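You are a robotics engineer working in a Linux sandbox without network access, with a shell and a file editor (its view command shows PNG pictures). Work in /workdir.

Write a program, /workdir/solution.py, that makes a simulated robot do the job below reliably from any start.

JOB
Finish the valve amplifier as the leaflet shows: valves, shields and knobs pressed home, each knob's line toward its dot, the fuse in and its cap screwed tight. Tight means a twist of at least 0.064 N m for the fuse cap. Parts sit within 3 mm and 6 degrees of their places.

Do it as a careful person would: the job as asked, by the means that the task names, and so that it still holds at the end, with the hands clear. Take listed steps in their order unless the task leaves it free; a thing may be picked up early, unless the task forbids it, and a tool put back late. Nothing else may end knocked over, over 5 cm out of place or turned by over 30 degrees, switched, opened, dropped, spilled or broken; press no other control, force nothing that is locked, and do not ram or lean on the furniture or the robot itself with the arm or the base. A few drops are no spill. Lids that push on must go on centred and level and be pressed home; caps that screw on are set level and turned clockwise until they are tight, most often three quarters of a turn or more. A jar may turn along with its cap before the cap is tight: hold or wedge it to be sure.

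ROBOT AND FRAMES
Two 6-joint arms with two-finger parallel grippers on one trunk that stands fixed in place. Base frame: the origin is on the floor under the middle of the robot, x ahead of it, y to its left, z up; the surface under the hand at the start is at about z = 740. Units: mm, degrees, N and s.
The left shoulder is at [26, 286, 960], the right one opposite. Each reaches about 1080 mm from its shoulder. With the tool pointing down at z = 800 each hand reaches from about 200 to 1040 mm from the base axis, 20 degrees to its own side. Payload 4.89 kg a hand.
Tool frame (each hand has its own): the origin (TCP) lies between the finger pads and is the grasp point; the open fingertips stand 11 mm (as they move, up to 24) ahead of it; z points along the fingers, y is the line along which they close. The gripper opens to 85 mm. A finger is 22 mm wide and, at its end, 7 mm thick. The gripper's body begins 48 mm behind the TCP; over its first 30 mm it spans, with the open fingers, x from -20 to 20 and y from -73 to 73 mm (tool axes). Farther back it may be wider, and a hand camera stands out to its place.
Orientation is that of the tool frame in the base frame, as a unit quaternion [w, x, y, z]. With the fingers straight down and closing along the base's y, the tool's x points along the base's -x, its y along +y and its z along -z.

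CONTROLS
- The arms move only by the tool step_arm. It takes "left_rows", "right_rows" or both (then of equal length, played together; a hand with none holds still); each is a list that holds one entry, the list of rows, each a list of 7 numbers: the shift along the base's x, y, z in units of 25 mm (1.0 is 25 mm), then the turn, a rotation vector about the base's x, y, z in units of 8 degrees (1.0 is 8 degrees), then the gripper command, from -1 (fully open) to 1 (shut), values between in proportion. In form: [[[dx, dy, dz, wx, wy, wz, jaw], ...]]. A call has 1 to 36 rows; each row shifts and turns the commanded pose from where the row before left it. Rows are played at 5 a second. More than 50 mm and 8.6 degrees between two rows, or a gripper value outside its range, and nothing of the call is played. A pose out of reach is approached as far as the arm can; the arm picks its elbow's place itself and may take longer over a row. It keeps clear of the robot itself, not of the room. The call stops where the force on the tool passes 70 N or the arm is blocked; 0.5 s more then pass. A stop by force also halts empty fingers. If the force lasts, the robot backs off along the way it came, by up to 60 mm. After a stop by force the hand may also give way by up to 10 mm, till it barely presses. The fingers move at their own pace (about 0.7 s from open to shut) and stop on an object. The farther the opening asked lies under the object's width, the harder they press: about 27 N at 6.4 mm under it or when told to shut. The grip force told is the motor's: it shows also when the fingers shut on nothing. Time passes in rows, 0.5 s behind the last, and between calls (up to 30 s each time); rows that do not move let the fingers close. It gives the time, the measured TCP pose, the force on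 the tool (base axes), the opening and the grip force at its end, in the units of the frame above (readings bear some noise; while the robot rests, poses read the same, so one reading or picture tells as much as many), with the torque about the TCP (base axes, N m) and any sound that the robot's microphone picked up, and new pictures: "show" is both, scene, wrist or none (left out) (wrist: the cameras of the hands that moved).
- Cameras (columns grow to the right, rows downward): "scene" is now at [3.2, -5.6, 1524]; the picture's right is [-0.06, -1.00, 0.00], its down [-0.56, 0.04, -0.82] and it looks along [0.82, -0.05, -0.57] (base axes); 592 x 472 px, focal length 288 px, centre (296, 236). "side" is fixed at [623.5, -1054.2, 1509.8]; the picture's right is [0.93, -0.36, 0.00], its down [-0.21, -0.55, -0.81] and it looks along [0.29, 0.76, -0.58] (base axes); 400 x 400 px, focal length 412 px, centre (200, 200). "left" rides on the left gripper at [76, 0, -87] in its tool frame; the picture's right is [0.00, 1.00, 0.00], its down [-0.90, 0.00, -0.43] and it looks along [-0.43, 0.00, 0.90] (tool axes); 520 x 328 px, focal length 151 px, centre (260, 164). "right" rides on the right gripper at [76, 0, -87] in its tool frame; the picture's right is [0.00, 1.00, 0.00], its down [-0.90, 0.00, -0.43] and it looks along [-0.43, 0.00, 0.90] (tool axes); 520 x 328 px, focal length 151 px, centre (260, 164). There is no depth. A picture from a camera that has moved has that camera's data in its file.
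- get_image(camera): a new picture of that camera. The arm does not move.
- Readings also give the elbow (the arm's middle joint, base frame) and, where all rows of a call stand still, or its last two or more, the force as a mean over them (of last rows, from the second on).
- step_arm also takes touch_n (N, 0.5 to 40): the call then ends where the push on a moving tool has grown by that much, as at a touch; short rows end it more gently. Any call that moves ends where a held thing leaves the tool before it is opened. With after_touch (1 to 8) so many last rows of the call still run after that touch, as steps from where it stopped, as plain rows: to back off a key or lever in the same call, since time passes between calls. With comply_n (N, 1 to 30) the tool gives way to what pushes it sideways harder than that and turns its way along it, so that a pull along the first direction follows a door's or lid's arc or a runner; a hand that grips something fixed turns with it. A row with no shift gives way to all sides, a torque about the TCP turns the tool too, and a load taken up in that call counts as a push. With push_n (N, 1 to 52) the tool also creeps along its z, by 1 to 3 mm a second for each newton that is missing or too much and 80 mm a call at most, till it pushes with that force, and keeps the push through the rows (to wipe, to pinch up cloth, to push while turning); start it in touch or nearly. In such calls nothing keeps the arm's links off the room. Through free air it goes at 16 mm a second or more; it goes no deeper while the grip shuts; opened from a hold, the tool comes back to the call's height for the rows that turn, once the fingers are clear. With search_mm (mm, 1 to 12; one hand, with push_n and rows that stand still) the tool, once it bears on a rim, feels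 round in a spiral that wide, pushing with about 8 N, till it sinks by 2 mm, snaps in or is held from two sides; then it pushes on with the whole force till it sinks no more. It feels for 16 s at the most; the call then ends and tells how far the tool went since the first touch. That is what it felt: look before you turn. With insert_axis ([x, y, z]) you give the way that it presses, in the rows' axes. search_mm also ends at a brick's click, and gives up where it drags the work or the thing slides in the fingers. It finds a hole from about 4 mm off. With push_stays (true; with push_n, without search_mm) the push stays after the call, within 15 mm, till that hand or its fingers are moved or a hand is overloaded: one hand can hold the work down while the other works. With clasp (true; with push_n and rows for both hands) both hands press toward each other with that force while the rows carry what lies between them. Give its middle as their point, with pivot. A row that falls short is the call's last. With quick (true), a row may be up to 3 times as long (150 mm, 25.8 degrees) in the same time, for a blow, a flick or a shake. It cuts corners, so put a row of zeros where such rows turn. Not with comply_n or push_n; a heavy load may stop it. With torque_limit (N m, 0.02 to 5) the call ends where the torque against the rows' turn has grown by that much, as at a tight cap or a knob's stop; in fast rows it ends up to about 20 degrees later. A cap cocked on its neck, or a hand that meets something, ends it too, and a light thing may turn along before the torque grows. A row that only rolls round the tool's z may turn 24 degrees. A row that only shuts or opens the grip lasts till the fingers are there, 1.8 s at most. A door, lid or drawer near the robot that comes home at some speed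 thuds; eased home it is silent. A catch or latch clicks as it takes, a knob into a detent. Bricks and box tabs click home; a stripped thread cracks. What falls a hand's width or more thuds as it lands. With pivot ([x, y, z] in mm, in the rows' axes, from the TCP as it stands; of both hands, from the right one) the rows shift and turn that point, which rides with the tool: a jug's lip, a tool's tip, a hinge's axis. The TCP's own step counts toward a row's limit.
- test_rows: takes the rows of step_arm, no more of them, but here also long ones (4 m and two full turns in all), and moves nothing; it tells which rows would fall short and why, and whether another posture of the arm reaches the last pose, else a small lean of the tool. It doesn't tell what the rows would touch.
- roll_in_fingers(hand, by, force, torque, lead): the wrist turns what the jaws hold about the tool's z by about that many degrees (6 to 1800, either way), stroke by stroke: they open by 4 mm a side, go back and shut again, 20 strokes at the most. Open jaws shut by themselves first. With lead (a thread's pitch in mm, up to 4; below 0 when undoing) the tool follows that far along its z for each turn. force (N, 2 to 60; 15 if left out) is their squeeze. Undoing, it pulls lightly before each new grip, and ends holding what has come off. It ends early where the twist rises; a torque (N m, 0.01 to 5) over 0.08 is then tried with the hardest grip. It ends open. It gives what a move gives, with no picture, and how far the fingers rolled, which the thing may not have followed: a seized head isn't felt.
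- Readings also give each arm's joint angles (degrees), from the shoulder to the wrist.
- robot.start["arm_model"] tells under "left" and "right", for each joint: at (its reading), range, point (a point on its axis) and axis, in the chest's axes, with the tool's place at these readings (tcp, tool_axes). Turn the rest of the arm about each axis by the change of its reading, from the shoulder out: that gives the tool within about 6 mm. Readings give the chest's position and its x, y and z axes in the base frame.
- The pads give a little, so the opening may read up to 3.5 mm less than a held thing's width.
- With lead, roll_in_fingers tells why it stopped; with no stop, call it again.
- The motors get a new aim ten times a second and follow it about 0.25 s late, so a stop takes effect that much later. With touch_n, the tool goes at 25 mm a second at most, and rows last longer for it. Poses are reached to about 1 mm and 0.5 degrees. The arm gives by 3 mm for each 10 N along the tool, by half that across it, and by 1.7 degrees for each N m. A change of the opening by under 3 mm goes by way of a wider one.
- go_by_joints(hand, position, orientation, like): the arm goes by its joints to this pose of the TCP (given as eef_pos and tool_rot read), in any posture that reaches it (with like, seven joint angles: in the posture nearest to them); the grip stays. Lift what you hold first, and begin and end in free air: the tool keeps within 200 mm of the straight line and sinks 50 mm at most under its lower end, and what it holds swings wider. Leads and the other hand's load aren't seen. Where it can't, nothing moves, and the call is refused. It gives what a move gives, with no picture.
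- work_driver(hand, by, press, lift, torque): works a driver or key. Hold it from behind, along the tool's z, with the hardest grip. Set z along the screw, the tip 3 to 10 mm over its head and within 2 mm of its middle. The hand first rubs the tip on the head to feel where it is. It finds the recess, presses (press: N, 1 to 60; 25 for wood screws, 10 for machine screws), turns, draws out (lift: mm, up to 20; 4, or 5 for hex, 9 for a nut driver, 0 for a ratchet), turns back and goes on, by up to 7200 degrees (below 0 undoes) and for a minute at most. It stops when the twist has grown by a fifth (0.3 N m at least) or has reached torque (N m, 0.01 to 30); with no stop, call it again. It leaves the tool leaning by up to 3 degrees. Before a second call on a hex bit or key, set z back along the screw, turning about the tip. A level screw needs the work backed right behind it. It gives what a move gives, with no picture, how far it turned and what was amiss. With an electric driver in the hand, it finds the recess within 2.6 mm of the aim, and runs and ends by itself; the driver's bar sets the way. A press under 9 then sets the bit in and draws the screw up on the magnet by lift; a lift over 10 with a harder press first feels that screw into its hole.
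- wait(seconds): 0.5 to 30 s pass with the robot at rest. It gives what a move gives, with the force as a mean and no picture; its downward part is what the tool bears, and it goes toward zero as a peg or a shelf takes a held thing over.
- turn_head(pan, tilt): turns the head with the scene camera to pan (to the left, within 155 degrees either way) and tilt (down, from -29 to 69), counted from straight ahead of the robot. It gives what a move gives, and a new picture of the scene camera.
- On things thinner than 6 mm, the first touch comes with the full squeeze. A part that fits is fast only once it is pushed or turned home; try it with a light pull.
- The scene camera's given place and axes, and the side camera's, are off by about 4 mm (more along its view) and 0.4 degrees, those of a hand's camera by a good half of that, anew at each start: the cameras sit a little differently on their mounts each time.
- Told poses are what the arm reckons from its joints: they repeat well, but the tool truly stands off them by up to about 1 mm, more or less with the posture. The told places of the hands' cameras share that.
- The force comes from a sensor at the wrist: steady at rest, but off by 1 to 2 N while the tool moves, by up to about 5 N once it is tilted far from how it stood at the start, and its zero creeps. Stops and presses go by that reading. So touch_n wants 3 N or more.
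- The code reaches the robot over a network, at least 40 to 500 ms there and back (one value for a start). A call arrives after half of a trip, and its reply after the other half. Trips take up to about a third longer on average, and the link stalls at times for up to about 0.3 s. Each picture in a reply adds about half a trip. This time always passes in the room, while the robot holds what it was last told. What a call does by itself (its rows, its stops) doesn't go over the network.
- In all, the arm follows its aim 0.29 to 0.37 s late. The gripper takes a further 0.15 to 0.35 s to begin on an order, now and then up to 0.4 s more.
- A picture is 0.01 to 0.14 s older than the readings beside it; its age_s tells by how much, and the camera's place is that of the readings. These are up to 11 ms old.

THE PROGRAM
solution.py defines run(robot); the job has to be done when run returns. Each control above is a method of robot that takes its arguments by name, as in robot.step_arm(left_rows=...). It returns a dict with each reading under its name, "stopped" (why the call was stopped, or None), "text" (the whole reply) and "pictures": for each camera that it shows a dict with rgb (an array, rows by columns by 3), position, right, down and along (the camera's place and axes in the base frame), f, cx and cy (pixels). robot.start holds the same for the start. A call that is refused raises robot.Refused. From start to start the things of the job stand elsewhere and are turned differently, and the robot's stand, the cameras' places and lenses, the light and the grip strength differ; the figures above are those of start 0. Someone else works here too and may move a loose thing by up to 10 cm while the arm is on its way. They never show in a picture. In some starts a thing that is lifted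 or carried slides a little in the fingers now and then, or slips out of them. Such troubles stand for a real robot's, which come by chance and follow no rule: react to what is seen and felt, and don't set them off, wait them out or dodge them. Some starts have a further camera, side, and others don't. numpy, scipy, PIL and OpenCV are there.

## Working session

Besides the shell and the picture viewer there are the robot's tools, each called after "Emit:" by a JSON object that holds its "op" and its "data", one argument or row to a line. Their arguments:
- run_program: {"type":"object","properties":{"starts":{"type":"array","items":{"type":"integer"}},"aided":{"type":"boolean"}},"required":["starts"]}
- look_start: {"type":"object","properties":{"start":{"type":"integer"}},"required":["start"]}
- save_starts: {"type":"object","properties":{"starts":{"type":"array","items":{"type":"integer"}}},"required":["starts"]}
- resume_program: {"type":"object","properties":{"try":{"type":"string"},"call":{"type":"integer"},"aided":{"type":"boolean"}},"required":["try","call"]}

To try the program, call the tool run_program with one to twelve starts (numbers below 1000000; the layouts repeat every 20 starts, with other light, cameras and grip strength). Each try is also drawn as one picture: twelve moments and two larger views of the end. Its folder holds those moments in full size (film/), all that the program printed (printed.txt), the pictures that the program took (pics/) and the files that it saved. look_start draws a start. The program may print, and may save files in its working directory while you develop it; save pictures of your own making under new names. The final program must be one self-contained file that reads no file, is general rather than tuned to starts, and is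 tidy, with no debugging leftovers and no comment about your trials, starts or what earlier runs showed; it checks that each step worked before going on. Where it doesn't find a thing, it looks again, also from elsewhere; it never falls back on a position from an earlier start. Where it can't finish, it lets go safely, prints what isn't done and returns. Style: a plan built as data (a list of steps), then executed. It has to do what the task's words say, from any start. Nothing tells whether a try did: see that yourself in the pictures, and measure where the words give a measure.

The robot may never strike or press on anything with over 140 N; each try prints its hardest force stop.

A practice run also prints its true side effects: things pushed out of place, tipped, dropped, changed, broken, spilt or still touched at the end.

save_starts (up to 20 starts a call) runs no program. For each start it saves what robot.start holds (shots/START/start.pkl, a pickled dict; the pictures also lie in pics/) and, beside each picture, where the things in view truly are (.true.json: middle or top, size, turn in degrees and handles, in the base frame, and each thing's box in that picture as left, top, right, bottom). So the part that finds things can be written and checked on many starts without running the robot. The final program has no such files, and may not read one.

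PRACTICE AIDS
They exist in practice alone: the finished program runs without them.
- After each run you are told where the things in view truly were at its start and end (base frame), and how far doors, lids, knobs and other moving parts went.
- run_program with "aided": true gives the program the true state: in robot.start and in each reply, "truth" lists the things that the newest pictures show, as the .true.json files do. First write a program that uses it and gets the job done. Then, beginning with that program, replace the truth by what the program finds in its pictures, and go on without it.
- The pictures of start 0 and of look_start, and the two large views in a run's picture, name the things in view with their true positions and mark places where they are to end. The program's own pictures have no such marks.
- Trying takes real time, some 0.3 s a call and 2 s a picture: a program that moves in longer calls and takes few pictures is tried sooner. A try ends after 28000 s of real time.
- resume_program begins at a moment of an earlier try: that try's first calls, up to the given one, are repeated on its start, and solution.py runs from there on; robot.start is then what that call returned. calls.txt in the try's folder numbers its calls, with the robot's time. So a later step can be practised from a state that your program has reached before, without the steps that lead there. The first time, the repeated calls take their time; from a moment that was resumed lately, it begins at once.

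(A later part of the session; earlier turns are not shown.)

```bash
cd /workdir && cat src/70_setup.py dev_log.py dev_collect.py; cat v/summ.txt | head -120
```

```text
# --------------------------------------------------------------------------- getting to know the bench


class Workplace:
    """Both arms and what is known of the bench."""

    def __init__(self, robot):
        self.robot = robot
        self.arms = [Arm(robot, "left"), Arm(robot, "right")]
        self.bench = None

    def move_both(self, paths, look=True):
        """Moves both arms at once, and takes a picture with each if asked."""
        length = max(map(len, paths)) + look
        paths = [(path or [arm.pose]) for arm, path in zip(self.arms, paths)]
        paths = [path + path[-1:] * (length - len(path)) for path in paths]
        for first in range(0, length, 36):
            rows = {f"{arm.name}_rows": [arm.rows(path[first:first + 36])] for arm, path in zip(self.arms, paths)}
            reply = self.robot.step_arm(**rows, show="wrist" if look and first + 36 >= length else "none")
            for arm, path in zip(self.arms, paths):
                arm.reply = reply
                arm.pose = arm.measured() if reply["stopped"] else path[first:first + 36][-1]
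            if reply["stopped"]:
                raise Trouble(f"the arms didn't get through ({reply['stopped']})")
        return [View(reply["pictures"][arm.name], arm) for arm in self.arms
                if arm.name in reply["pictures"]] if look else []

    def park(self, arm):
        goal = Pose(np.array([470.0, 520.0 * arm.side, 1070.0]), DOWN)
        if norm(arm.pose.p - goal.p) > 5:
            arm.move(route(self.bench, arm, goal))

    def go(self, arm, goal, look=False):
        """Takes one arm to a pose, with the other one out of its way."""
        other = self.arms[arm is self.arms[0]]
        if min((pose.p[1] - other.pose.p[1]) * arm.side for pose in (arm.pose, goal)) < 430:
            self.park(other)
        return arm.move(route(self.bench, arm, goal), look)

    def find_bench(self):
        """Finds the chassis and the rack from high up. The mat and the leaflet lie behind the chassis."""
        self.move_both([between(arm.pose, Pose(np.r_[arm.pose.p[:2], 1100], DOWN)) for arm in self.arms], False)
        views, plate_z = [], TABLE_Z + MAT_HEIGHT + PLATE_HEIGHT
        for stations in (((620, 190), (790, 190)), ((800, 450), (520, 450), (500, 190))):
            for x, y in stations:
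                views += self.move_both([between(arm.pose, Pose(np.array([x, y * arm.side, 1100.0]), DOWN))
                                         for arm in self.arms])
            chassis, score = match_look(views, PLATE_LOOK, plate_z, range(0, 360, 5))
            chassis, share = fit_edges(views, PLATE_EDGES, chassis)
            if score > 0.55 and share > 0.4:
                break
        else:
            raise Trouble("the chassis wasn't found")
        mat = chassis @ level((0, 30, -PLATE_HEIGHT))
        rack, _ = match_look(views, RACK_LOOK, mat.p[2] + RACK_HEIGHT, mat.yaw + np.arange(-90, 90, 5),
                             mat.p[:2] - 560, mat.p[:2] + 560)
        self.bench = Bench(chassis, mat, mat @ level((17, 180, -MAT_HEIGHT)), rack)

    def calibrate(self, arm):
        """Measures how the camera sits on the hand, from turned and leaning views of the plate."""
        bench, views = self.bench, []
        for yaw, lean, aside in ((-80, 0 * X, 0), (0, 24 * X, 50), (0, -20 * Y, 0), (0, -24 * X, -50), (80, 0 * X, 0)):
            target = bench.chassis.at((0, -50, 0)) + Y * (40 * arm.side + aside)
            pose = viewpoint(bench, arm, target + turn(lean) @ Z * 195, [yaw], lean)
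            if pose:
                views.append(self.go(arm, pose, look=True))
        chassis, share = fit_edges(views, PLATE_EDGES, bench.chassis, (5, 3, 2, 1.5), free_z=True, mount_of=arm)
        if share < 0.5:
            raise Trouble(f"the {arm.name} camera couldn't be calibrated")
        bench.chassis = chassis

    def scan(self, offset=(0, 0), height=285):
        """Pictures of the whole bench, taken by both hands side by side."""
        bench, views = self.bench, []
        middle = bench.mat.p + (*offset, height)
        for row, x in enumerate((-215, -45, 125)):
            for y in (100, 280, 460)[::-1 if row % 2 else 1]:
                goals = [viewpoint(bench, arm, middle + (x, y - 280 + 280 * arm.side, 0), [0]) for arm in self.arms]
                views += self.move_both([route(bench, arm, goal) if goal else [arm.pose]
                                         for arm, goal in zip(self.arms, goals)])
        return views

    def refine_bench(self, views):
        bench = self.bench
        for name, edges in (("mat", MAT_EDGES), ("rack", RACK_EDGES), ("leaflet", LEAFLET_EDGES)):
            pose, share = fit_edges(views, edges, getattr(bench, name), (6, 3, 1.5))
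            if share > 0.3:
                setattr(bench, name, pose)


import pickle, time as _time
class Logged:
    """Development only: records pictures and truth."""
    def __init__(s, robot):
        s._r = robot; s.start = robot.start; s.Refused = robot.Refused; s.log = []; s.n = 0; s.tag = ''; s.t = 0; s.truth = robot.start.get('truth')
    def __getattr__(s, name):
        f = getattr(s._r, name)
        def call(**kw):
            r = f(**kw); s.n += 1; s.t = r.get('time', s.t)
            for cam, p in (r.get('pictures') or {}).items():
                s.truth = r.get('truth')
                if cam in ('left', 'right'):
                    s.log.append(dict(tag=s.tag, cam=cam, call=s.n, pic=p, truth=r.get('truth'), read={k: v for k, v in r.items() if k not in ('pictures', 'truth', 'text')}))
            return r
        return call
    def save(s, **extra):
        pickle.dump(s.log, open('log.pkl', 'wb')); pickle.dump(extra, open('extra.pkl', 'wb'))
BYNAME = {k.name: k for k in KINDS}; BYNAME['amplifier fuse'] = FUSE
def true_part(t):
    k = BYNAME[t['name']]
    R = turn(Z * t['yaw']) @ turn(X * t['tilt'])
    return Part(k, Pose(np.array(t['centre']) - R[:, 2] * k.length / 2, R))
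def run(robot):
    robot = Logged(robot); w = Workplace(robot); rng = np.random.default_rng(int(robot.start['left_eef_pos'][0] * 10))
    info = {}
    try:
        robot.tag = 'over'; w.find_bench(); b = w.bench
        robot.tag = 'cal'
        for arm in w.arms:
            w.calibrate(arm); info[arm.name] = (arm.mount.copy(), tuple(b.chassis)); print(robot.t, arm.name, arm.mount.round(2), b.chassis.p.round(1), round(b.chassis.yaw, 2))
        robot.tag = 'scan'; views = w.scan(); w.refine_bench(views)
        print(robot.t, [(n, getattr(b, n).p.round(1).tolist(), round(getattr(b, n).yaw, 1)) for n in ('mat', 'rack', 'leaflet')])
        th = {(t['name'], tuple(t['centre'])): t for l in robot.log for t in l['truth'] if t['name'] in BYNAME}
        b.parts = [true_part(t) for t in th.values()]
        robot.tag = 'close'
        for arm in w.arms:
            mine = [p for p in b.parts if (p.middle[1] - b.chassis.p[1]) * arm.side > 0]
            while mine:
                p = min(mine, key=lambda p: norm(p.middle - arm.pose.p)); mine.remove(p)
                for i in range(4 if p.tilt > 10 else 2):
                    top = max(p.pose.p[2], p.pose.at(Z * p.kind.length)[2])
                    yaw = rng.uniform(-70, 70)
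                    place = np.r_[p.middle[:2], top + rng.uniform(120, 160)] + turn(Z * yaw) @ np.array([rng.uniform(-75, 15), rng.uniform(-70, 70), 0])
                    pose = viewpoint(b, arm, place, [yaw, 0])
                    if pose: w.go(arm, pose, look=True)
        print(robot.t, len(b.parts), len(robot.log))
    finally:
        robot.save(**info)
== 0 ['scene', 'right', 'left', 'side'] [537.4, 158.3, 1085.9] [522.6, -203.3, 1047.3] [-3.6, 34.4] [-0.1, -0.1, 960.0] 151.0 151.0 288.2
    amplifier chassis [760.0, -70.0, 800.0] [330.0, 190.0, 102.0] -90.0 0 [749.0, 851.0] 
    control knob [659.0, -440.0, 758.0] [26.0, 26.0, 19.0] 16.0 0 [749.0, 768.0] 
    control knob [735.0, -536.0, 749.0] [26.0, 26.0, 19.0] -103.0 0 [740.0, 759.0] 
    control knob [776.0, -408.0, 758.0] [26.0, 26.0, 19.0] 26.0 0 [749.0, 768.0] 
    control knob [784.0, -310.0, 758.0] [26.0, 26.0, 19.0] -102.0 0 [749.0, 768.0] 
    fuse cap [923.0, -469.0, 761.0] [23.0, 23.0, 25.0] -142.0 0 [749.0, 774.0] 
    power valve [676.0, 282.0, 799.0] [32.0, 32.0, 100.0] 83.0 0 [749.0, 849.0] 
    power valve [906.0, -11.0, 799.0] [32.0, 32.0, 100.0] 127.0 0 [749.0, 849.0] 
    rectifier valve [906.0, 101.0, 789.0] [32.0, 32.0, 80.0] -60.0 0 [749.0, 829.0] 
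    small valve [735.0, 225.0, 788.0] [21.0, 21.0, 58.0] -90.0 0 [759.0, 817.0] 
    small valve [800.0, 225.0, 788.0] [21.0, 21.0, 58.0] -90.0 0 [759.0, 817.0] 
    small valve [865.0, 225.0, 788.0] [21.0, 21.0, 58.0] -90.0 0 [759.0, 817.0] 
    valve rack [785.0, 195.0, 757.0] [110.0, 230.0, 17.0] -90.0 0 [749.0, 766.0] 
    valve shield [900.0, -227.0, 781.0] [29.0, 29.0, 64.0] 43.0 0 [749.0, 812.0] 
    valve shield [921.0, -102.0, 781.0] [29.0, 29.0, 64.0] -124.0 0 [749.0, 812.0] 
    valve shield [932.0, -379.0, 781.0] [29.0, 29.0, 64.0] -180.0 0 [749.0, 812.0] 
== 1 ['scene', 'right', 'left', 'side'] [488.7, 358.2, 1112.5] [558.1, -51.8, 1061.7] None [-0.0, -0.1, 960.0] 151.0 151.0 477.0
    amplifier chassis [660.0, 80.0, 800.0] [330.0, 190.0, 102.0] -90.0 0 [749.0, 851.0] 
    amplifier project board [690.0, 80.0, 744.0] [800.0, 330.0, 9.0] -90.0 0 [740.0, 749.0] 
    control knob [540.0, -116.0, 758.0] [26.0, 26.0, 19.0] 166.0 0 [749.0, 768.0] 
    control knob [654.0, -270.0, 758.0] [26.0, 26.0, 19.0] -74.0 0 [749.0, 768.0] 
    control knob [791.0, -12.0, 758.0] [26.0, 26.0, 19.0] 113.0 0 [749.0, 768.0] 
    control knob [804.0, 100.0, 758.0] [26.0, 26.0, 19.0] 88.0 0 [749.0, 768.0] 
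    fuse cap [584.0, -307.0, 761.0] [23.0, 23.0, 25.0] 13.0 0 [749.0, 774.0] 
    power valve [494.0, 398.0, 761.0] [32.0, 32.0, 100.0] -87.0 98 [735.0, 786.0] 
    power valve [514.0, 324.0, 790.0] [32.0, 32.0, 100.0] -99.0 0 [740.0, 840.0] 
    rectifier valve [577.0, 451.0, 789.0] [32.0, 32.0, 80.0] 77.0 0 [749.0, 829.0] 
    small valve [635.0, 375.0, 788.0] [21.0, 21.0, 58.0] -90.0 0 [759.0, 817.0] 
    small valve [700.0, 375.0, 788.0] [21.0, 21.0, 58.0] -90.0 0 [759.0, 817.0] 
    small valve [765.0, 375.0, 788.0] [21.0, 21.0, 58.0] -90.0 0 [759.0, 817.0] 
    valve shield [537.0, -55.0, 781.0] [29.0, 29.0, 64.0] 177.0 0 [749.0, 812.0] 
    valve shield [599.0, -131.0, 781.0] [29.0, 29.0, 64.0] 53.0 0 [749.0, 812.0] 
    valve shield [788.0, -160.0, 781.0] [29.0, 29.0, 64.0] 19.0 0 [749.0, 812.0] 
== 2 ['scene', 'right', 'left', 'side'] [598.8, 408.8, 1019.5] [551.5, -97.7, 1065.9] [1.2, 44.3] [0.1, -0.0, 959.9] 151.0 151.0 253.3
    amplifier chassis [760.0, 80.0, 800.0] [330.0, 190.0, 102.0] -90.0 0 [749.0, 851.0] 
    control knob [586.0, -36.0, 749.0] [26.0, 26.0, 19.0] 73.0 0 [740.0, 759.0] 
    control knob [909.0, -202.0, 758.0] [26.0, 26.0, 19.0] 49.0 0 [749.0, 768.0] 
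    control knob [916.0, -311.0, 758.0] [26.0, 26.0, 19.0] 147.0 0 [749.0, 768.0] 
    control knob [935.0, -154.0, 758.0] [26.0, 26.0, 19.0] -104.0 0 [749.0, 768.0] 
    fuse cap [735.0, -242.0, 761.0] [23.0, 23.0, 25.0] -95.0 0 [749.0, 774.0] 
    power valve [832.0, 444.0, 799.0] [32.0, 32.0, 100.0] 46.0 0 [749.0, 849.0] 
    power valve [929.0, 142.0, 799.0] [32.0, 32.0, 100.0] 176.0 0 [749.0, 849.0] 
    rectifier valve [606.0, 109.0, 780.0] [32.0, 32.0, 80.0] -109.0 0 [740.0, 820.0] 
    small valve [735.0, 375.0, 788.0] [21.0, 21.0, 58.0] -90.0 0 [759.0, 817.0] 
    small valve [800.0, 375.0, 788.0] [21.0, 21.0, 58.0] -90.0 0 [759.0, 817.0] 
    small valve [865.0, 375.0, 788.0] [21.0, 21.0, 58.0] -90.0 0 [759.0, 817.0] 
    valve rack [785.0, 345.0, 757.0] [110.0, 230.0, 17.0] -90.0 0 [749.0, 766.0] 
    valve shield [607.0, -363.0, 772.0] [29.0, 29.0, 64.0] 139.0 0 [740.0, 803.0] 
    valve shield [760.0, -118.0, 781.0] [29.0, 29.0, 64.0] -35.0 0 [749.0, 812.0] 
    valve shield [830.0, -311.0, 781.0] [29.0, 29.0, 64.0] 165.0 0 [749.0, 812.0] 
== 3 ['scene', 'right', 'left', 'side'] [621.3, 280.0, 1042.7] [572.8, -189.8, 1074.1] None [0.1, 0.1, 960.2] 151.0 151.0 488.2
    amplifier chassis [710.0, -70.0, 800.0] [330.0, 190.0, 102.0] -90.0 0 [749.0, 851.0] 
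    control knob [547.0, -157.0, 752.0] [26.0, 26.0, 19.0] -91.0 98 [735.0, 769.0] 
    control knob [840.0, -25.0, 758.0] [26.0, 26.0, 19.0] -112.0 0 [749.0, 768.0] 
    control knob [847.0, -160.0, 758.0] [26.0, 26.0, 19.0] -167.0 0 [749.0, 768.0] 
    control knob [860.0, -346.0, 758.0] [26.0, 26.0, 19.0] -62.0 0 [749.0, 768.0] 
    fuse cap [558.0, -107.0, 752.0] [23.0, 23.0, 25.0] 19.0 0 [740.0, 765.0] 
    power valve [931.0, 211.0, 761.0] [32.0, 32.0, 100.0] 110.0 99 [733.0, 789.0] 
    power valve [975.0, 177.0, 755.0] [32.0, 32.0, 100.0] -95.0 91 [736.0, 775.0] 
    rectifier valve [563.0, 97.0, 780.0] [32.0, 32.0, 80.0] 55.0 0 [740.0, 820.0] 
    small valve [685.0, 225.0, 788.0] [21.0, 21.0, 58.0] -90.0 0 [759.0, 817.0] 
    small valve [750.0, 225.0, 788.0] [21.0, 21.0, 58.0] -90.0 0 [759.0, 817.0] 
    small valve [815.0, 225.0, 788.0] [21.0, 21.0, 58.0] -90.0 0 [759.0, 817.0] 
    valve rack [735.0, 195.0, 757.0] [110.0, 230.0, 17.0] -90.0 0 [749.0, 766.0] 
    valve shield [613.0, -369.0, 781.0] [29.0, 29.0, 64.0] 60.0 0 [749.0, 812.0] 
    valve shield [722.0, -415.0, 781.0] [29.0, 29.0, 64.0] 132.0 0 [749.0, 812.0] 
    valve shield [866.0, -245.0, 781.0] [29.0, 29.0, 64.0] -179.0 0 [749.0, 812.0] 
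== 4 ['scene', 'right', 'left', 'side'] [518.2, 330.0, 1065.5] [545.1, -130.1, 1024.5] [-2.8, 46.1] [-0.2, -0.2, 960.0] 151.0 151.0 276.4
    amplifier chassis [760.0, 30.0, 800.0] [330.0, 190.0, 102.0] -90.0 0 [749.0, 851.0] 
    amplifier project board [790.0, 30.0, 744.0] [800.0, 330.0, 9.0] -90.0 0 [740.0, 749.0] 
    control knob [658.0, -400.0, 755.0] [26.0, 26.0, 19.0] -170.0 35 [738.0, 772.0] 
    control knob [699.0, -333.0, 758.0] [26.0, 26.0, 19.0] -84.0 0 [749.0, 768.0] 
    control knob [822.0, -234.0, 758.0] [26.0, 26.0, 19.0] 87.0 0 [749.0, 768.0] 
    control knob [916.0, -264.0, 758.0] [26.0, 26.0, 19.0] 62.0 0 [749.0, 768.0] 
    fuse cap [790.0, -349.0, 761.0] [23.0, 23.0, 25.0] 10.0 0 [749.0, 774.0] 
    power valve [770.0, 209.0, 798.0] [32.0, 32.0, 100.0] 101.0 24 [744.0, 851.0] 
    power valve [891.0, 44.0, 799.0] [32.0, 32.0, 100.0] -9.0 0 [749.0, 849.0] 
    rectifier valve [568.0, 268.0, 755.0] [32.0, 32.0, 80.0] 84.0 91 [736.0, 775.0] 
    small valve [735.0, 325.0, 788.0] [21.0, 21.0, 58.0] -90.0 0 [759.0, 817.0] 
    small valve [800.0, 325.0, 788.0] [21.0, 21.0, 58.0] -90.0 0 [759.0, 817.0] 
    small valve [865.0, 325.0, 788.0] [21.0, 21.0, 58.0] -90.0 0 [759.0, 817.0] 
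    valve shield [571.0, -222.0, 754.0] [29.0, 29.0, 64.0] -89.0 90 [736.0, 772.0] 
    valve shield [916.0, 119.0, 781.0] [29.0, 29.0, 64.0] 148.0 0 [749.0, 812.0] 
    valve shield [945.0, -211.0, 781.0] [29.0, 29.0, 64.0] -21.0 0 [749.0, 812.0] 
== 5 ['scene', 'right', 'left', 'side'] [502.0, 337.7, 1055.2] [542.7, -138.4, 1054.8] [10.5, 47.9] [-0.2, -0.1, 960.0] 151.0 151.0 244.7
    amplifier chassis [660.0, 80.0, 800.0] [330.0, 190.0, 102.0] -90.0 0 [749.0, 851.0] 
    control knob [552.0, -120.0, 758.0] [26.0, 26.0, 19.0] -5.0 0 [749.0, 768.0] 
    control knob [693.0, -141.0, 758.0] [26.0, 26.0, 19.0] 65.0 0 [749.0, 768.0] 
    control knob [715.0, -272.0, 758.0] [26.0, 26.0, 19.0] 92.0 0 [749.0, 768.0] 
    control knob [841.0, -232.0, 758.0] [26.0, 26.0, 19.0] -44.0 0 [749.0, 768.0] 
    fuse cap [834.0, -300.0, 761.0] [23.0, 23.0, 25.0] -81.0 0 [749.0, 774.0] 
    power valve [601.0, 456.0, 799.0] [32.0, 32.0, 100.0] 131.0 0 [749.0, 849.0] 
    power valve [791.0, 85.0, 799.0] [32.0, 32.0, 100.0] 33.0 0 [749.0, 849.0] 
    rectifier valve [766.0, 432.0, 789.0] [32.0, 32.0, 80.0] 9.0 0 [749.0, 829.0] 
    small valve [635.0, 375.0, 788.0] [21.0, 21.0, 58.0] -90.0 0 [759.0, 817.0] 
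    small valve [700.0, 375.0, 788.0] [21.0, 21.0, 58.0] -90.0 0 [759.0, 817.0] 
    small valve [765.0, 375.0, 788.0] [21.0, 21.0, 58.0] -90.0 0 [759.0, 817.0] 
    valve rack [685.0, 345.0, 757.0] [110.0, 230.0, 17.0] -90.0 0 [749.0, 766.0] 
    valve shield [570.0, -237.0, 781.0] [29.0, 29.0, 64.0] -69.0 0 [749.0, 812.0] 
    valve shield [760.0, -169.0, 781.0] [29.0, 29.0, 64.0] 73.0 0 [749.0, 812.0] 
    valve shield [831.0, 16.0, 781.0] [29.0, 29.0, 64.0] 147.0 0 [749.0, 812.0] 
== 6 ['scene', 'right', 'left', 'side'] [579.3, 288.6, 1079.9] [548.1, -231.9, 1044.6] None [0.1, -0.0, 960.1] 151.0 151.0 504.5
    amplifier leaflet [434.0, 137.0, 873.0] [420.0, 193.0, 265.0] 90.0 0 [740.0, 1005.0] 
    control knob [546.0, 425.0, 758.0] [26.0, 26.0, 19.0] 167.0 0 [749.0, 768.0] 
    control knob [576.0, 511.0, 758.0] [26.0, 26.0, 19.0] -113.0 0 [749.0, 768.0] 
    control knob [605.0, 150.0, 758.0] [26.0, 26.0, 19.0] -102.0 0 [749.0, 768.0] 
    control knob [668.0, 492.0, 758.0] [26.0, 26.0, 19.0] -176.0 0 [749.0, 768.0] 
    fuse cap [796.0, 351.0, 761.0] [23.0, 23.0, 25.0] 140.0 0 [749.0, 774.0] 
    power valve [589.0, -218.0, 799.0] [32.0, 32.0, 100.0] -73.0 0 [749.0, 849.0] 
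    power valve [645.0, -267.0, 799.0] [32.0, 32.0, 100.0] 57.0 0 [749.0, 849.0] 
    rectifier valve [798.0, -236.0, 789.0] [32.0, 32.0, 80.0] 168.0 0 [749.0, 829.0] 
    small valve [635.0, -175.0, 788.0] [21.0, 21.0, 58.0] 90.0 0 [759.0, 817.0] 
    small valve [700.0, -175.0, 788.0] [21.0, 21.0, 58.0] 90.0 0 [759.0, 817.0] 
    small valve [765.0, -175.0, 788.0] [21.0, 21.0, 58.0] 90.0 0 [759.0, 817.0] 
    valve rack [715.0, -145.0, 757.0] [110.0, 230.0, 17.0] 90.0 0 [749.0, 766.0] 
    valve shield [592.0, 281.0, 781.0] [29.0, 29.0, 64.0] 42.0 0 [749.0, 812.0] 
    valve shield [717.0, 603.0, 772.0] [29.0, 29.0, 64.0] 161.0 0 [740.0, 803.0] 
    valve shield [822.0, 514.0, 781.0] [29.0, 29.0, 64.0] -172.0 0 [749.0, 812.0] 
== 7 ['scene', 'right', 'left', 'side'] [528.1, 333.5, 1116.6] [525.8, -192.6, 1085.4] None [-0.1, 0.0, 960.0] 151.0 151.0 528.4
```

```bash
cd /workdir && cat v/summ.txt | sed -n 120,400p | grep -v "small valve\|valve rack\|project board" | cut -c1-120; ls runs/*; cat runs/008_start23/printed.txt; cat runs/008_start23/calls.txt | cut -c1-200
```

```text
== 7 ['scene', 'right', 'left', 'side'] [528.1, 333.5, 1116.6] [525.8, -192.6, 1085.4] None [-0.1, 0.0, 960.0] 151.0 151
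    control knob [687.0, -192.0, 758.0] [26.0, 26.0, 19.0] 60.0 0 [749.0, 768.0] 
    control knob [816.0, -229.0, 758.0] [26.0, 26.0, 19.0] 51.0 0 [749.0, 768.0] 
    control knob [818.0, -346.0, 749.0] [26.0, 26.0, 19.0] 45.0 0 [740.0, 759.0] 
    control knob [923.0, -226.0, 758.0] [26.0, 26.0, 19.0] -50.0 0 [749.0, 768.0] 
    fuse cap [780.0, -120.0, 761.0] [23.0, 23.0, 25.0] 126.0 0 [749.0, 774.0] 
    power valve [707.0, 459.0, 799.0] [32.0, 32.0, 100.0] -114.0 0 [749.0, 849.0] 
    power valve [896.0, 434.0, 799.0] [32.0, 32.0, 100.0] 172.0 0 [749.0, 849.0] 
    rectifier valve [919.0, 322.0, 789.0] [32.0, 32.0, 80.0] -107.0 0 [749.0, 829.0] 
    valve shield [630.0, -236.0, 781.0] [29.0, 29.0, 64.0] -101.0 0 [749.0, 812.0] 
    valve shield [877.0, -309.0, 781.0] [29.0, 29.0, 64.0] 97.0 0 [749.0, 812.0] 
    valve shield [917.0, -128.0, 781.0] [29.0, 29.0, 64.0] 75.0 0 [749.0, 812.0] 
== 8 ['scene', 'right', 'left', 'side'] [545.2, 127.8, 1012.4] [547.2, -275.9, 1052.3] None [-0.1, -0.0, 960.0] 151.0 15
    amplifier chassis [660.0, -70.0, 800.0] [330.0, 190.0, 102.0] -90.0 0 [749.0, 851.0] 
    control knob [459.0, -136.0, 749.0] [26.0, 26.0, 19.0] 177.0 0 [740.0, 759.0] 
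    control knob [574.0, -379.0, 758.0] [26.0, 26.0, 19.0] 35.0 0 [749.0, 768.0] 
    control knob [630.0, -433.0, 758.0] [26.0, 26.0, 19.0] 31.0 0 [749.0, 768.0] 
    control knob [851.0, -403.0, 758.0] [26.0, 26.0, 19.0] -102.0 0 [749.0, 768.0] 
    fuse cap [814.0, -450.0, 761.0] [23.0, 23.0, 25.0] 146.0 0 [749.0, 774.0] 
    power valve [666.0, 287.0, 799.0] [32.0, 32.0, 100.0] -91.0 0 [749.0, 849.0] 
    power valve [829.0, 230.0, 799.0] [32.0, 32.0, 100.0] 163.0 0 [749.0, 849.0] 
    rectifier valve [492.0, 81.0, 780.0] [32.0, 32.0, 80.0] -69.0 0 [740.0, 820.0] 
    valve shield [535.0, -236.0, 781.0] [29.0, 29.0, 64.0] 177.0 0 [749.0, 812.0] 
    valve shield [692.0, -468.0, 781.0] [29.0, 29.0, 64.0] 40.0 0 [749.0, 812.0] 
    valve shield [799.0, -79.0, 781.0] [29.0, 29.0, 64.0] -115.0 0 [749.0, 812.0] 
== 9 ['scene', 'right', 'left', 'side'] [629.0, 297.8, 1018.0] [556.3, -217.5, 1035.1] [3.7, 44.2] [0.0, 0.0, 960.0] 151
    amplifier chassis [760.0, 80.0, 800.0] [330.0, 190.0, 102.0] -90.0 0 [749.0, 851.0] 
    control knob [773.0, -240.0, 758.0] [26.0, 26.0, 19.0] -54.0 0 [749.0, 768.0] 
    control knob [812.0, -291.0, 758.0] [26.0, 26.0, 19.0] 51.0 0 [749.0, 768.0] 
    control knob [817.0, -127.0, 758.0] [26.0, 26.0, 19.0] -141.0 0 [749.0, 768.0] 
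    fuse cap [637.0, -211.0, 761.0] [23.0, 23.0, 25.0] -2.0 0 [749.0, 774.0] 
    power valve [608.0, 169.0, 790.0] [32.0, 32.0, 100.0] -33.0 0 [740.0, 840.0] 
    power valve [690.0, 418.0, 799.0] [32.0, 32.0, 100.0] -169.0 0 [749.0, 849.0] 
    rectifier valve [924.0, 280.0, 789.0] [32.0, 32.0, 80.0] 30.0 0 [749.0, 829.0] 
    valve shield [755.0, -357.0, 754.0] [29.0, 29.0, 64.0] 2.0 90 [736.0, 772.0] 
    valve shield [843.0, -228.0, 781.0] [29.0, 29.0, 64.0] -115.0 0 [749.0, 812.0] 
    valve shield [862.0, -393.0, 772.0] [29.0, 29.0, 64.0] 142.0 0 [740.0, 803.0] 
== 10 ['scene', 'right', 'left', 'side'] [603.2, 241.6, 1120.4] [508.7, -234.8, 1111.5] None [0.1, 0.0, 960.2] 151.0 151
    amplifier chassis [610.0, -70.0, 800.0] [330.0, 190.0, 102.0] -90.0 0 [749.0, 851.0] 
    control knob [603.0, -305.0, 758.0] [26.0, 26.0, 19.0] 19.0 0 [749.0, 768.0] 
    control knob [679.0, -446.0, 758.0] [26.0, 26.0, 19.0] -41.0 0 [749.0, 768.0] 
    control knob [690.0, -289.0, 758.0] [26.0, 26.0, 19.0] -69.0 0 [749.0, 768.0] 
    control knob [795.0, -384.0, 758.0] [26.0, 26.0, 19.0] -23.0 0 [749.0, 768.0] 
    fuse cap [523.0, -375.0, 761.0] [23.0, 23.0, 25.0] -90.0 0 [749.0, 774.0] 
    power valve [548.0, 309.0, 799.0] [32.0, 32.0, 100.0] -44.0 0 [749.0, 849.0] 
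    power valve [677.0, 297.0, 799.0] [32.0, 32.0, 100.0] 26.0 0 [749.0, 849.0] 
    rectifier valve [495.0, 177.0, 789.0] [32.0, 32.0, 80.0] -52.0 0 [749.0, 829.0] 
    valve shield [737.0, -514.0, 772.0] [29.0, 29.0, 64.0] -48.0 0 [740.0, 803.0] 
    valve shield [777.0, -108.0, 781.0] [29.0, 29.0, 64.0] -135.0 0 [749.0, 812.0] 
    valve shield [863.0, -458.0, 772.0] [29.0, 29.0, 64.0] -133.0 0 [740.0, 803.0] 
== 11 ['scene', 'right', 'left', 'side'] [560.1, 357.3, 1063.0] [595.3, -206.7, 1059.8] [-6.3, 50.9] [-0.1, -0.1, 960.0]
    amplifier chassis [610.0, -20.0, 800.0] [330.0, 190.0, 102.0] -90.0 0 [749.0, 851.0] 
    control knob [383.0, -123.0, 749.0] [26.0, 26.0, 19.0] 102.0 0 [740.0, 759.0] 
    control knob [499.0, -232.0, 758.0] [26.0, 26.0, 19.0] 9.0 0 [749.0, 768.0] 
    control knob [552.0, -319.0, 758.0] [26.0, 26.0, 19.0] 158.0 0 [749.0, 768.0] 
    control knob [835.0, -286.0, 752.0] [26.0, 26.0, 19.0] 52.0 98 [735.0, 769.0] 
    fuse cap [755.0, -119.0, 761.0] [23.0, 23.0, 25.0] -158.0 0 [749.0, 774.0] 
    power valve [741.0, 55.0, 799.0] [32.0, 32.0, 100.0] -178.0 0 [749.0, 849.0] 
    power valve [797.0, 284.0, 799.0] [32.0, 32.0, 100.0] 83.0 0 [749.0, 849.0] 
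    rectifier valve [681.0, 327.0, 789.0] [32.0, 32.0, 80.0] 103.0 0 [749.0, 829.0] 
    valve shield [492.0, -301.0, 781.0] [29.0, 29.0, 64.0] -116.0 0 [749.0, 812.0] 
    valve shield [618.0, -374.0, 781.0] [29.0, 29.0, 64.0] 169.0 0 [749.0, 812.0] 
    valve shield [734.0, -460.0, 754.0] [29.0, 29.0, 64.0] -178.0 90 [736.0, 772.0] 
== 12 ['scene', 'right', 'left', 'side'] [504.2, 245.6, 1073.8] [633.2, -250.5, 1020.2] [-2.1, 45.6] [-0.0, 0.1, 960.0] 
    amplifier chassis [760.0, -20.0, 800.0] [330.0, 190.0, 102.0] -90.0 0 [749.0, 851.0] 
    control knob [562.0, -101.0, 749.0] [26.0, 26.0, 19.0] -53.0 0 [740.0, 759.0] 
    control knob [733.0, -498.0, 749.0] [26.0, 26.0, 19.0] 125.0 0 [740.0, 759.0] 
    control knob [807.0, -507.0, 749.0] [26.0, 26.0, 19.0] -69.0 0 [740.0, 759.0] 
    fuse cap [634.0, -180.0, 761.0] [23.0, 23.0, 25.0] 73.0 0 [749.0, 774.0] 
    power valve [647.0, 333.0, 799.0] [32.0, 32.0, 100.0] -86.0 0 [749.0, 849.0] 
    power valve [730.0, 331.0, 799.0] [32.0, 32.0, 100.0] -117.0 0 [749.0, 849.0] 
    rectifier valve [803.0, 343.0, 789.0] [32.0, 32.0, 80.0] 75.0 0 [749.0, 829.0] 
    valve shield [705.0, -362.0, 781.0] [29.0, 29.0, 64.0] 34.0 0 [749.0, 812.0] 
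    valve shield [730.0, -412.0, 781.0] [29.0, 29.0, 64.0] 103.0 0 [749.0, 812.0] 
    valve shield [950.0, -271.0, 781.0] [29.0, 29.0, 64.0] 57.0 0 [749.0, 812.0] 
== 13 ['scene', 'right', 'left', 'side'] [649.6, 297.8, 1019.4] [556.7, -254.4, 1117.6] [3.1, 46.7] [0.1, 0.1, 960.2] 15
    amplifier chassis [710.0, 30.0, 800.0] [330.0, 190.0, 102.0] -90.0 0 [749.0, 851.0] 
    control knob [518.0, -297.0, 749.0] [26.0, 26.0, 19.0] 28.0 0 [740.0, 759.0] 
    control knob [537.0, -95.0, 749.0] [26.0, 26.0, 19.0] -74.0 0 [740.0, 759.0] 
    control knob [629.0, -330.0, 758.0] [26.0, 26.0, 19.0] 176.0 0 [749.0, 768.0] 
    control knob [635.0, -259.0, 758.0] [26.0, 26.0, 19.0] 146.0 0 [749.0, 768.0] 
    fuse cap [817.0, -362.0, 761.0] [23.0, 23.0, 25.0] -170.0 0 [749.0, 774.0] 
    power valve [676.0, 419.0, 799.0] [32.0, 32.0, 100.0] -171.0 0 [749.0, 849.0] 
    power valve [843.0, 7.0, 799.0] [32.0, 32.0, 100.0] -79.0 0 [749.0, 849.0] 
    rectifier valve [857.0, 120.0, 789.0] [32.0, 32.0, 80.0] -103.0 0 [749.0, 829.0] 
    valve shield [882.0, -201.0, 781.0] [29.0, 29.0, 64.0] -117.0 0 [749.0, 812.0] 
    valve shield [895.0, -264.0, 781.0] [29.0, 29.0, 64.0] -36.0 0 [749.0, 812.0] 
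    valve shield [941.0, -295.0, 755.0] [29.0, 29.0, 64.0] -90.0 90 [736.0, 773.0] 
== 14 ['scene', 'right', 'left', 'side'] [510.0, 232.1, 1074.1] [545.6, -128.7, 1058.5] None [-0.0, -0.0, 959.9] 151.0 1
    amplifier chassis [710.0, 30.0, 800.0] [330.0, 190.0, 102.0] -90.0 0 [749.0, 851.0] 
    control knob [755.0, -446.0, 749.0] [26.0, 26.0, 19.0] -3.0 0 [740.0, 759.0] 
    control knob [759.0, -306.0, 758.0] [26.0, 26.0, 19.0] -136.0 0 [749.0, 768.0] 
    control knob [829.0, -204.0, 758.0] [26.0, 26.0, 19.0] -125.0 0 [749.0, 768.0] 
    control knob [862.0, -280.0, 758.0] [26.0, 26.0, 19.0] 86.0 0 [749.0, 768.0] 
    fuse cap [806.0, -403.0, 752.0] [23.0, 23.0, 25.0] 88.0 0 [740.0, 765.0] 
    power valve [743.0, 416.0, 799.0] [32.0, 32.0, 100.0] 117.0 0 [749.0, 849.0] 
    power valve [873.0, 45.0, 799.0] [32.0, 32.0, 100.0] -32.0 0 [749.0, 849.0] 
    rectifier valve [605.0, 362.0, 789.0] [32.0, 32.0, 80.0] -156.0 0 [749.0, 829.0] 
    valve shield [577.0, -201.0, 781.0] [29.0, 29.0, 64.0] 31.0 0 [749.0, 812.0] 
    valve shield [653.0, -309.0, 781.0] [29.0, 29.0, 64.0] -174.0 0 [749.0, 812.0] 
    valve shield [853.0, -347.0, 781.0] [29.0, 29.0, 64.0] -16.0 0 [749.0, 812.0] 
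== 15 ['scene', 'right', 'left', 'side'] [496.8, 423.2, 1094.3] [559.2, -38.5, 1085.5] None [-0.1, -0.2, 959.9] 151.0 15
    amplifier chassis [660.0, 80.0, 800.0] [330.0, 190.0, 102.0] -90.0 0 [749.0, 851.0] 
    control knob [487.0, -76.0, 749.0] [26.0, 26.0, 19.0] 55.0 0 [740.0, 759.0] 
    control knob [732.0, -358.0, 749.0] [26.0, 26.0, 19.0] 2.0 0 [740.0, 759.0] 
    control knob [773.0, -258.0, 758.0] [26.0, 26.0, 19.0] 174.0 0 [749.0, 768.0] 
    control knob [793.0, 43.0, 758.0] [26.0, 26.0, 19.0] 134.0 0 [749.0, 768.0] 
    fuse cap [558.0, -275.0, 761.0] [23.0, 23.0, 25.0] 153.0 0 [749.0, 774.0] 
    power valve [543.0, 321.0, 799.0] [32.0, 32.0, 100.0] 84.0 0 [749.0, 849.0] 
    power valve [712.0, 442.0, 799.0] [32.0, 32.0, 100.0] 118.0 0 [749.0, 849.0] 
    rectifier valve [848.0, 340.0, 789.0] [32.0, 32.0, 80.0] 120.0 0 [749.0, 829.0] 
    valve shield [480.0, -167.0, 755.0] [29.0, 29.0, 64.0] -92.0 90 [736.0, 773.0] 
    valve shield [716.0, -247.0, 781.0] [29.0, 29.0, 64.0] 172.0 0 [749.0, 812.0] 
    valve shield [729.0, -138.0, 781.0] [29.0, 29.0, 64.0] -63.0 0 [749.0, 812.0] 
== 16 ['scene', 'right', 'left', 'side'] [657.1, 317.5, 1037.3] [623.7, -290.3, 1100.6] [-0.2, 49.5] [-0.2, 0.0, 960.1] 
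    amplifier chassis [710.0, -20.0, 800.0] [330.0, 190.0, 102.0] -90.0 0 [749.0, 851.0] 
    control knob [547.0, -149.0, 752.0] [26.0, 26.0, 19.0] -120.0 98 [735.0, 769.0] 
    control knob [712.0, -446.0, 752.0] [26.0, 26.0, 19.0] 176.0 98 [732.0, 771.0] 
    control knob [840.0, -207.0, 758.0] [26.0, 26.0, 19.0] -67.0 0 [749.0, 768.0] 
    control knob [902.0, -379.0, 758.0] [26.0, 26.0, 19.0] 132.0 0 [749.0, 768.0] 
    fuse cap [757.0, -377.0, 761.0] [23.0, 23.0, 25.0] -90.0 0 [749.0, 774.0] 
    power valve [505.0, 89.0, 755.0] [32.0, 32.0, 100.0] 93.0 91 [732.0, 778.0] 
    power valve [561.0, 199.0, 790.0] [32.0, 32.0, 100.0] -92.0 0 [740.0, 840.0] 
    rectifier valve [611.0, 331.0, 789.0] [32.0, 32.0, 80.0] 116.0 0 [749.0, 829.0] 
    valve shield [608.0, -293.0, 781.0] [29.0, 29.0, 64.0] 158.0 0 [749.0, 812.0] 
    valve shield [690.0, -223.0, 781.0] [29.0, 29.0, 64.0] 28.0 0 [749.0, 812.0] 
    valve shield [759.0, -223.0, 781.0] [29.0, 29.0, 64.0] 33.0 0 [749.0, 812.0] 
== 17 ['scene', 'right', 'left', 'side'] [551.7, 391.0, 1111.8] [545.4, -126.9, 1018.9] [-2.2, 45.7] [-0.1, -0.1, 960.0]
    amplifier chassis [710.0, 80.0, 800.0] [330.0, 190.0, 102.0] -90.0 0 [749.0, 851.0] 
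    control knob [582.0, 62.0, 758.0] [26.0, 26.0, 19.0] 72.0 0 [749.0, 768.0] 
    control knob [624.0, -195.0, 758.0] [26.0, 26.0, 19.0] -108.0 0 [749.0, 768.0] 
    control knob [844.0, -216.0, 758.0] [26.0, 26.0, 19.0] 140.0 0 [749.0, 768.0] 
    control knob [862.0, -360.0, 749.0] [26.0, 26.0, 19.0] -71.0 0 [740.0, 759.0] 
    fuse cap [749.0, -390.0, 752.0] [23.0, 23.0, 25.0] 14.0 0 [740.0, 765.0] 
    power valve [848.0, 40.0, 799.0] [32.0, 32.0, 100.0] 75.0 0 [749.0, 849.0] 
    power valve [852.0, 172.0, 799.0] [32.0, 32.0, 100.0] -79.0 0 [749.0, 849.0] 
    rectifier valve [882.0, 407.0, 789.0] [32.0, 32.0, 80.0] 142.0 0 [749.0, 829.0] 
    valve shield [654.0, -278.0, 781.0] [29.0, 29.0, 64.0] -36.0 0 [749.0, 812.0] 
    valve shield [677.0, -357.0, 755.0] [29.0, 29.0, 64.0] -159.0 90 [734.0, 775.0] 
    valve shield [862.0, -133.0, 781.0] [29.0, 29.0, 64.0] 167.0 0 [749.0, 812.0] 
== 18 ['scene', 'right', 'left', 'side'] [624.2, 242.3, 1092.4] [639.5, -276.7, 1056.3] [-4.0, 48.0] [0.0, -0.0, 960.1] 
    amplifier fuse [538.0, 245.0, 769.0] [6.0, 6.0, 32.0] -90.0 0 [753.0, 785.0] 
    control knob [541.0, -405.0, 758.0] [26.0, 26.0, 19.0] -127.0 0 [749.0, 768.0] 
    control knob [545.0, -249.0, 758.0] [26.0, 26.0, 19.0] -130.0 0 [749.0, 768.0] 
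    control knob [624.0, -461.0, 749.0] [26.0, 26.0, 19.0] -57.0 0 [740.0, 759.0] 
    control knob [788.0, -428.0, 755.0] [26.0, 26.0, 19.0] -17.0 34 [738.0, 772.0] 
    fuse cap [559.0, -326.0, 761.0] [23.0, 23.0, 25.0] -148.0 0 [749.0, 774.0] 
    power valve [748.0, 116.0, 764.0] [32.0, 32.0, 100.0] -4.0 91 [745.0, 784.0] 
    power valve [820.0, 341.0, 761.0] [32.0, 32.0, 100.0] 140.0 99 [735.0, 788.0] 
    rectifier valve [881.0, 223.0, 755.0] [32.0, 32.0, 80.0] 89.0 91 [736.0, 775.0] 
    valve shield [476.0, -230.0, 781.0] [29.0, 29.0, 64.0] 35.0 0 [749.0, 812.0] 
    valve shield [654.0, -227.0, 781.0] [29.0, 29.0, 64.0] -178.0 0 [749.0, 812.0] 
    valve shield [748.0, -344.0, 781.0] [29.0, 29.0, 64.0] 45.0 0 [749.0, 812.0] 
== 19 ['scene', 'right', 'left', 'side'] [640.7, 453.6, 1057.4] [539.9, -152.9, 1075.2] [12.4, 50.2] [-0.2, 0.1, 960.0] 
    amplifier chassis [710.0, 80.0, 800.0] [330.0, 190.0, 102.0] -90.0 0 [749.0, 851.0] 
    control knob [524.0, 143.0, 749.0] [26.0, 26.0, 19.0] -134.0 0 [740.0, 759.0] 
    control knob [840.0, -356.0, 749.0] [26.0, 26.0, 19.0] 87.0 0 [740.0, 759.0] 
    control knob [852.0, -122.0, 758.0] [26.0, 26.0, 19.0] -97.0 0 [749.0, 768.0] 
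    control knob [934.0, -165.0, 752.0] [26.0, 26.0, 19.0] -102.0 98 [732.0, 771.0] 
    fuse cap [652.0, -146.0, 761.0] [23.0, 23.0, 25.0] -107.0 0 [749.0, 774.0] 
    power valve [639.0, 450.0, 764.0] [32.0, 32.0, 100.0] 3.0 91 [741.0, 787.0] 
    power valve [840.0, 217.0, 799.0] [32.0, 32.0, 100.0] -177.0 0 [749.0, 849.0] 
    rectifier valve [877.0, 281.0, 789.0] [32.0, 32.0, 80.0] -105.0 0 [749.0, 829.0] 
    valve shield [616.0, -255.0, 781.0] [29.0, 29.0, 64.0] -53.0 0 [749.0, 812.0] 
    valve shield [778.0, -259.0, 781.0] [29.0, 29.0, 64.0] -66.0 0 [749.0, 812.0] 
    valve shield [954.0, -230.0, 754.0] [29.0, 29.0, 64.0] 92.0 90 [736.0, 772.0] 
runs/002_start4:
pics

runs/003_start6:
calls.txt
film
film.png
log.pkl
pics
printed.txt
solution.py

runs/004_start18:
calls.txt
film
film.png
log.pkl
pics
printed.txt
solution.py

runs/005_start0:
calls.txt
film
film.png
log.pkl
pics
printed.txt
solution.py

runs/006_start0:
calls.txt
film
film.png
log.pkl
pics
printed.txt
solution.py

runs/007_start0:
calls.txt
film
film.png
log.pkl
pics
printed.txt
solution.py

runs/008_start23:
calls.txt
extra.pkl
film
film.png
log.pkl
pics
printed.txt
solution.py

runs/008_start26:
calls.txt
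extra.pkl
film
film.png
log.pkl
pics
printed.txt
solution.py
27.6 left [-0.67  0.16  2.43 -0.04  0.11  0.08] [709.4 -70.  791.9] -90.13
48.7 right [-0.44 -0.08  1.53 -0.06  0.09  0.21] [709.6 -70.1 793. ] -90.13
71.5 [('mat', [739.8, -70.4, 747.4], np.float64(-90.1)), ('rack', [734.6, 194.8, 765.8], np.float64(-90.0)), ('leaflet', [921.1, -75.7, 740.0], np.float64(-90.6))]
Traceback (most recent call last):
  File "solution.py", line 728, in run
    if pose: w.go(arm, pose, look=True)
             ~~~~^^^^^^^^^^^^^^^^^^^^^^
  File "solution.py", line 630, in go
    self.park(other)
    ~~~~~~~~~^^^^^^^
  File "solution.py", line 624, in park
    arm.move(route(self.bench, arm, goal))
             ~~~~~^^^^^^^^^^^^^^^^^^^^^^^
  File "solution.py", line 573, in route
    raise Trouble(f"no clear way for the {arm.name} arm")
<run_path>.Trouble: no clear way for the right arm
1 1.2 s step_arm
2 2.8 s step_arm
3 5.0 s step_arm
4 11.0 s step_arm
5 15.4 s step_arm
6 19.2 s step_arm
7 21.6 s step_arm
8 23.9 s step_arm
9 27.6 s step_arm
10 32.2 s step_arm
11 36.5 s step_arm
12 40.2 s step_arm
13 42.5 s step_arm
14 44.9 s step_arm
15 48.7 s step_arm
16 53.3 s step_arm
17 55.6 s step_arm
18 58.0 s step_arm
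19 60.2 s step_arm
20 62.6 s step_arm
21 65.0 s step_arm
22 66.9 s step_arm
23 69.3 s step_arm
24 71.5 s step_arm
```

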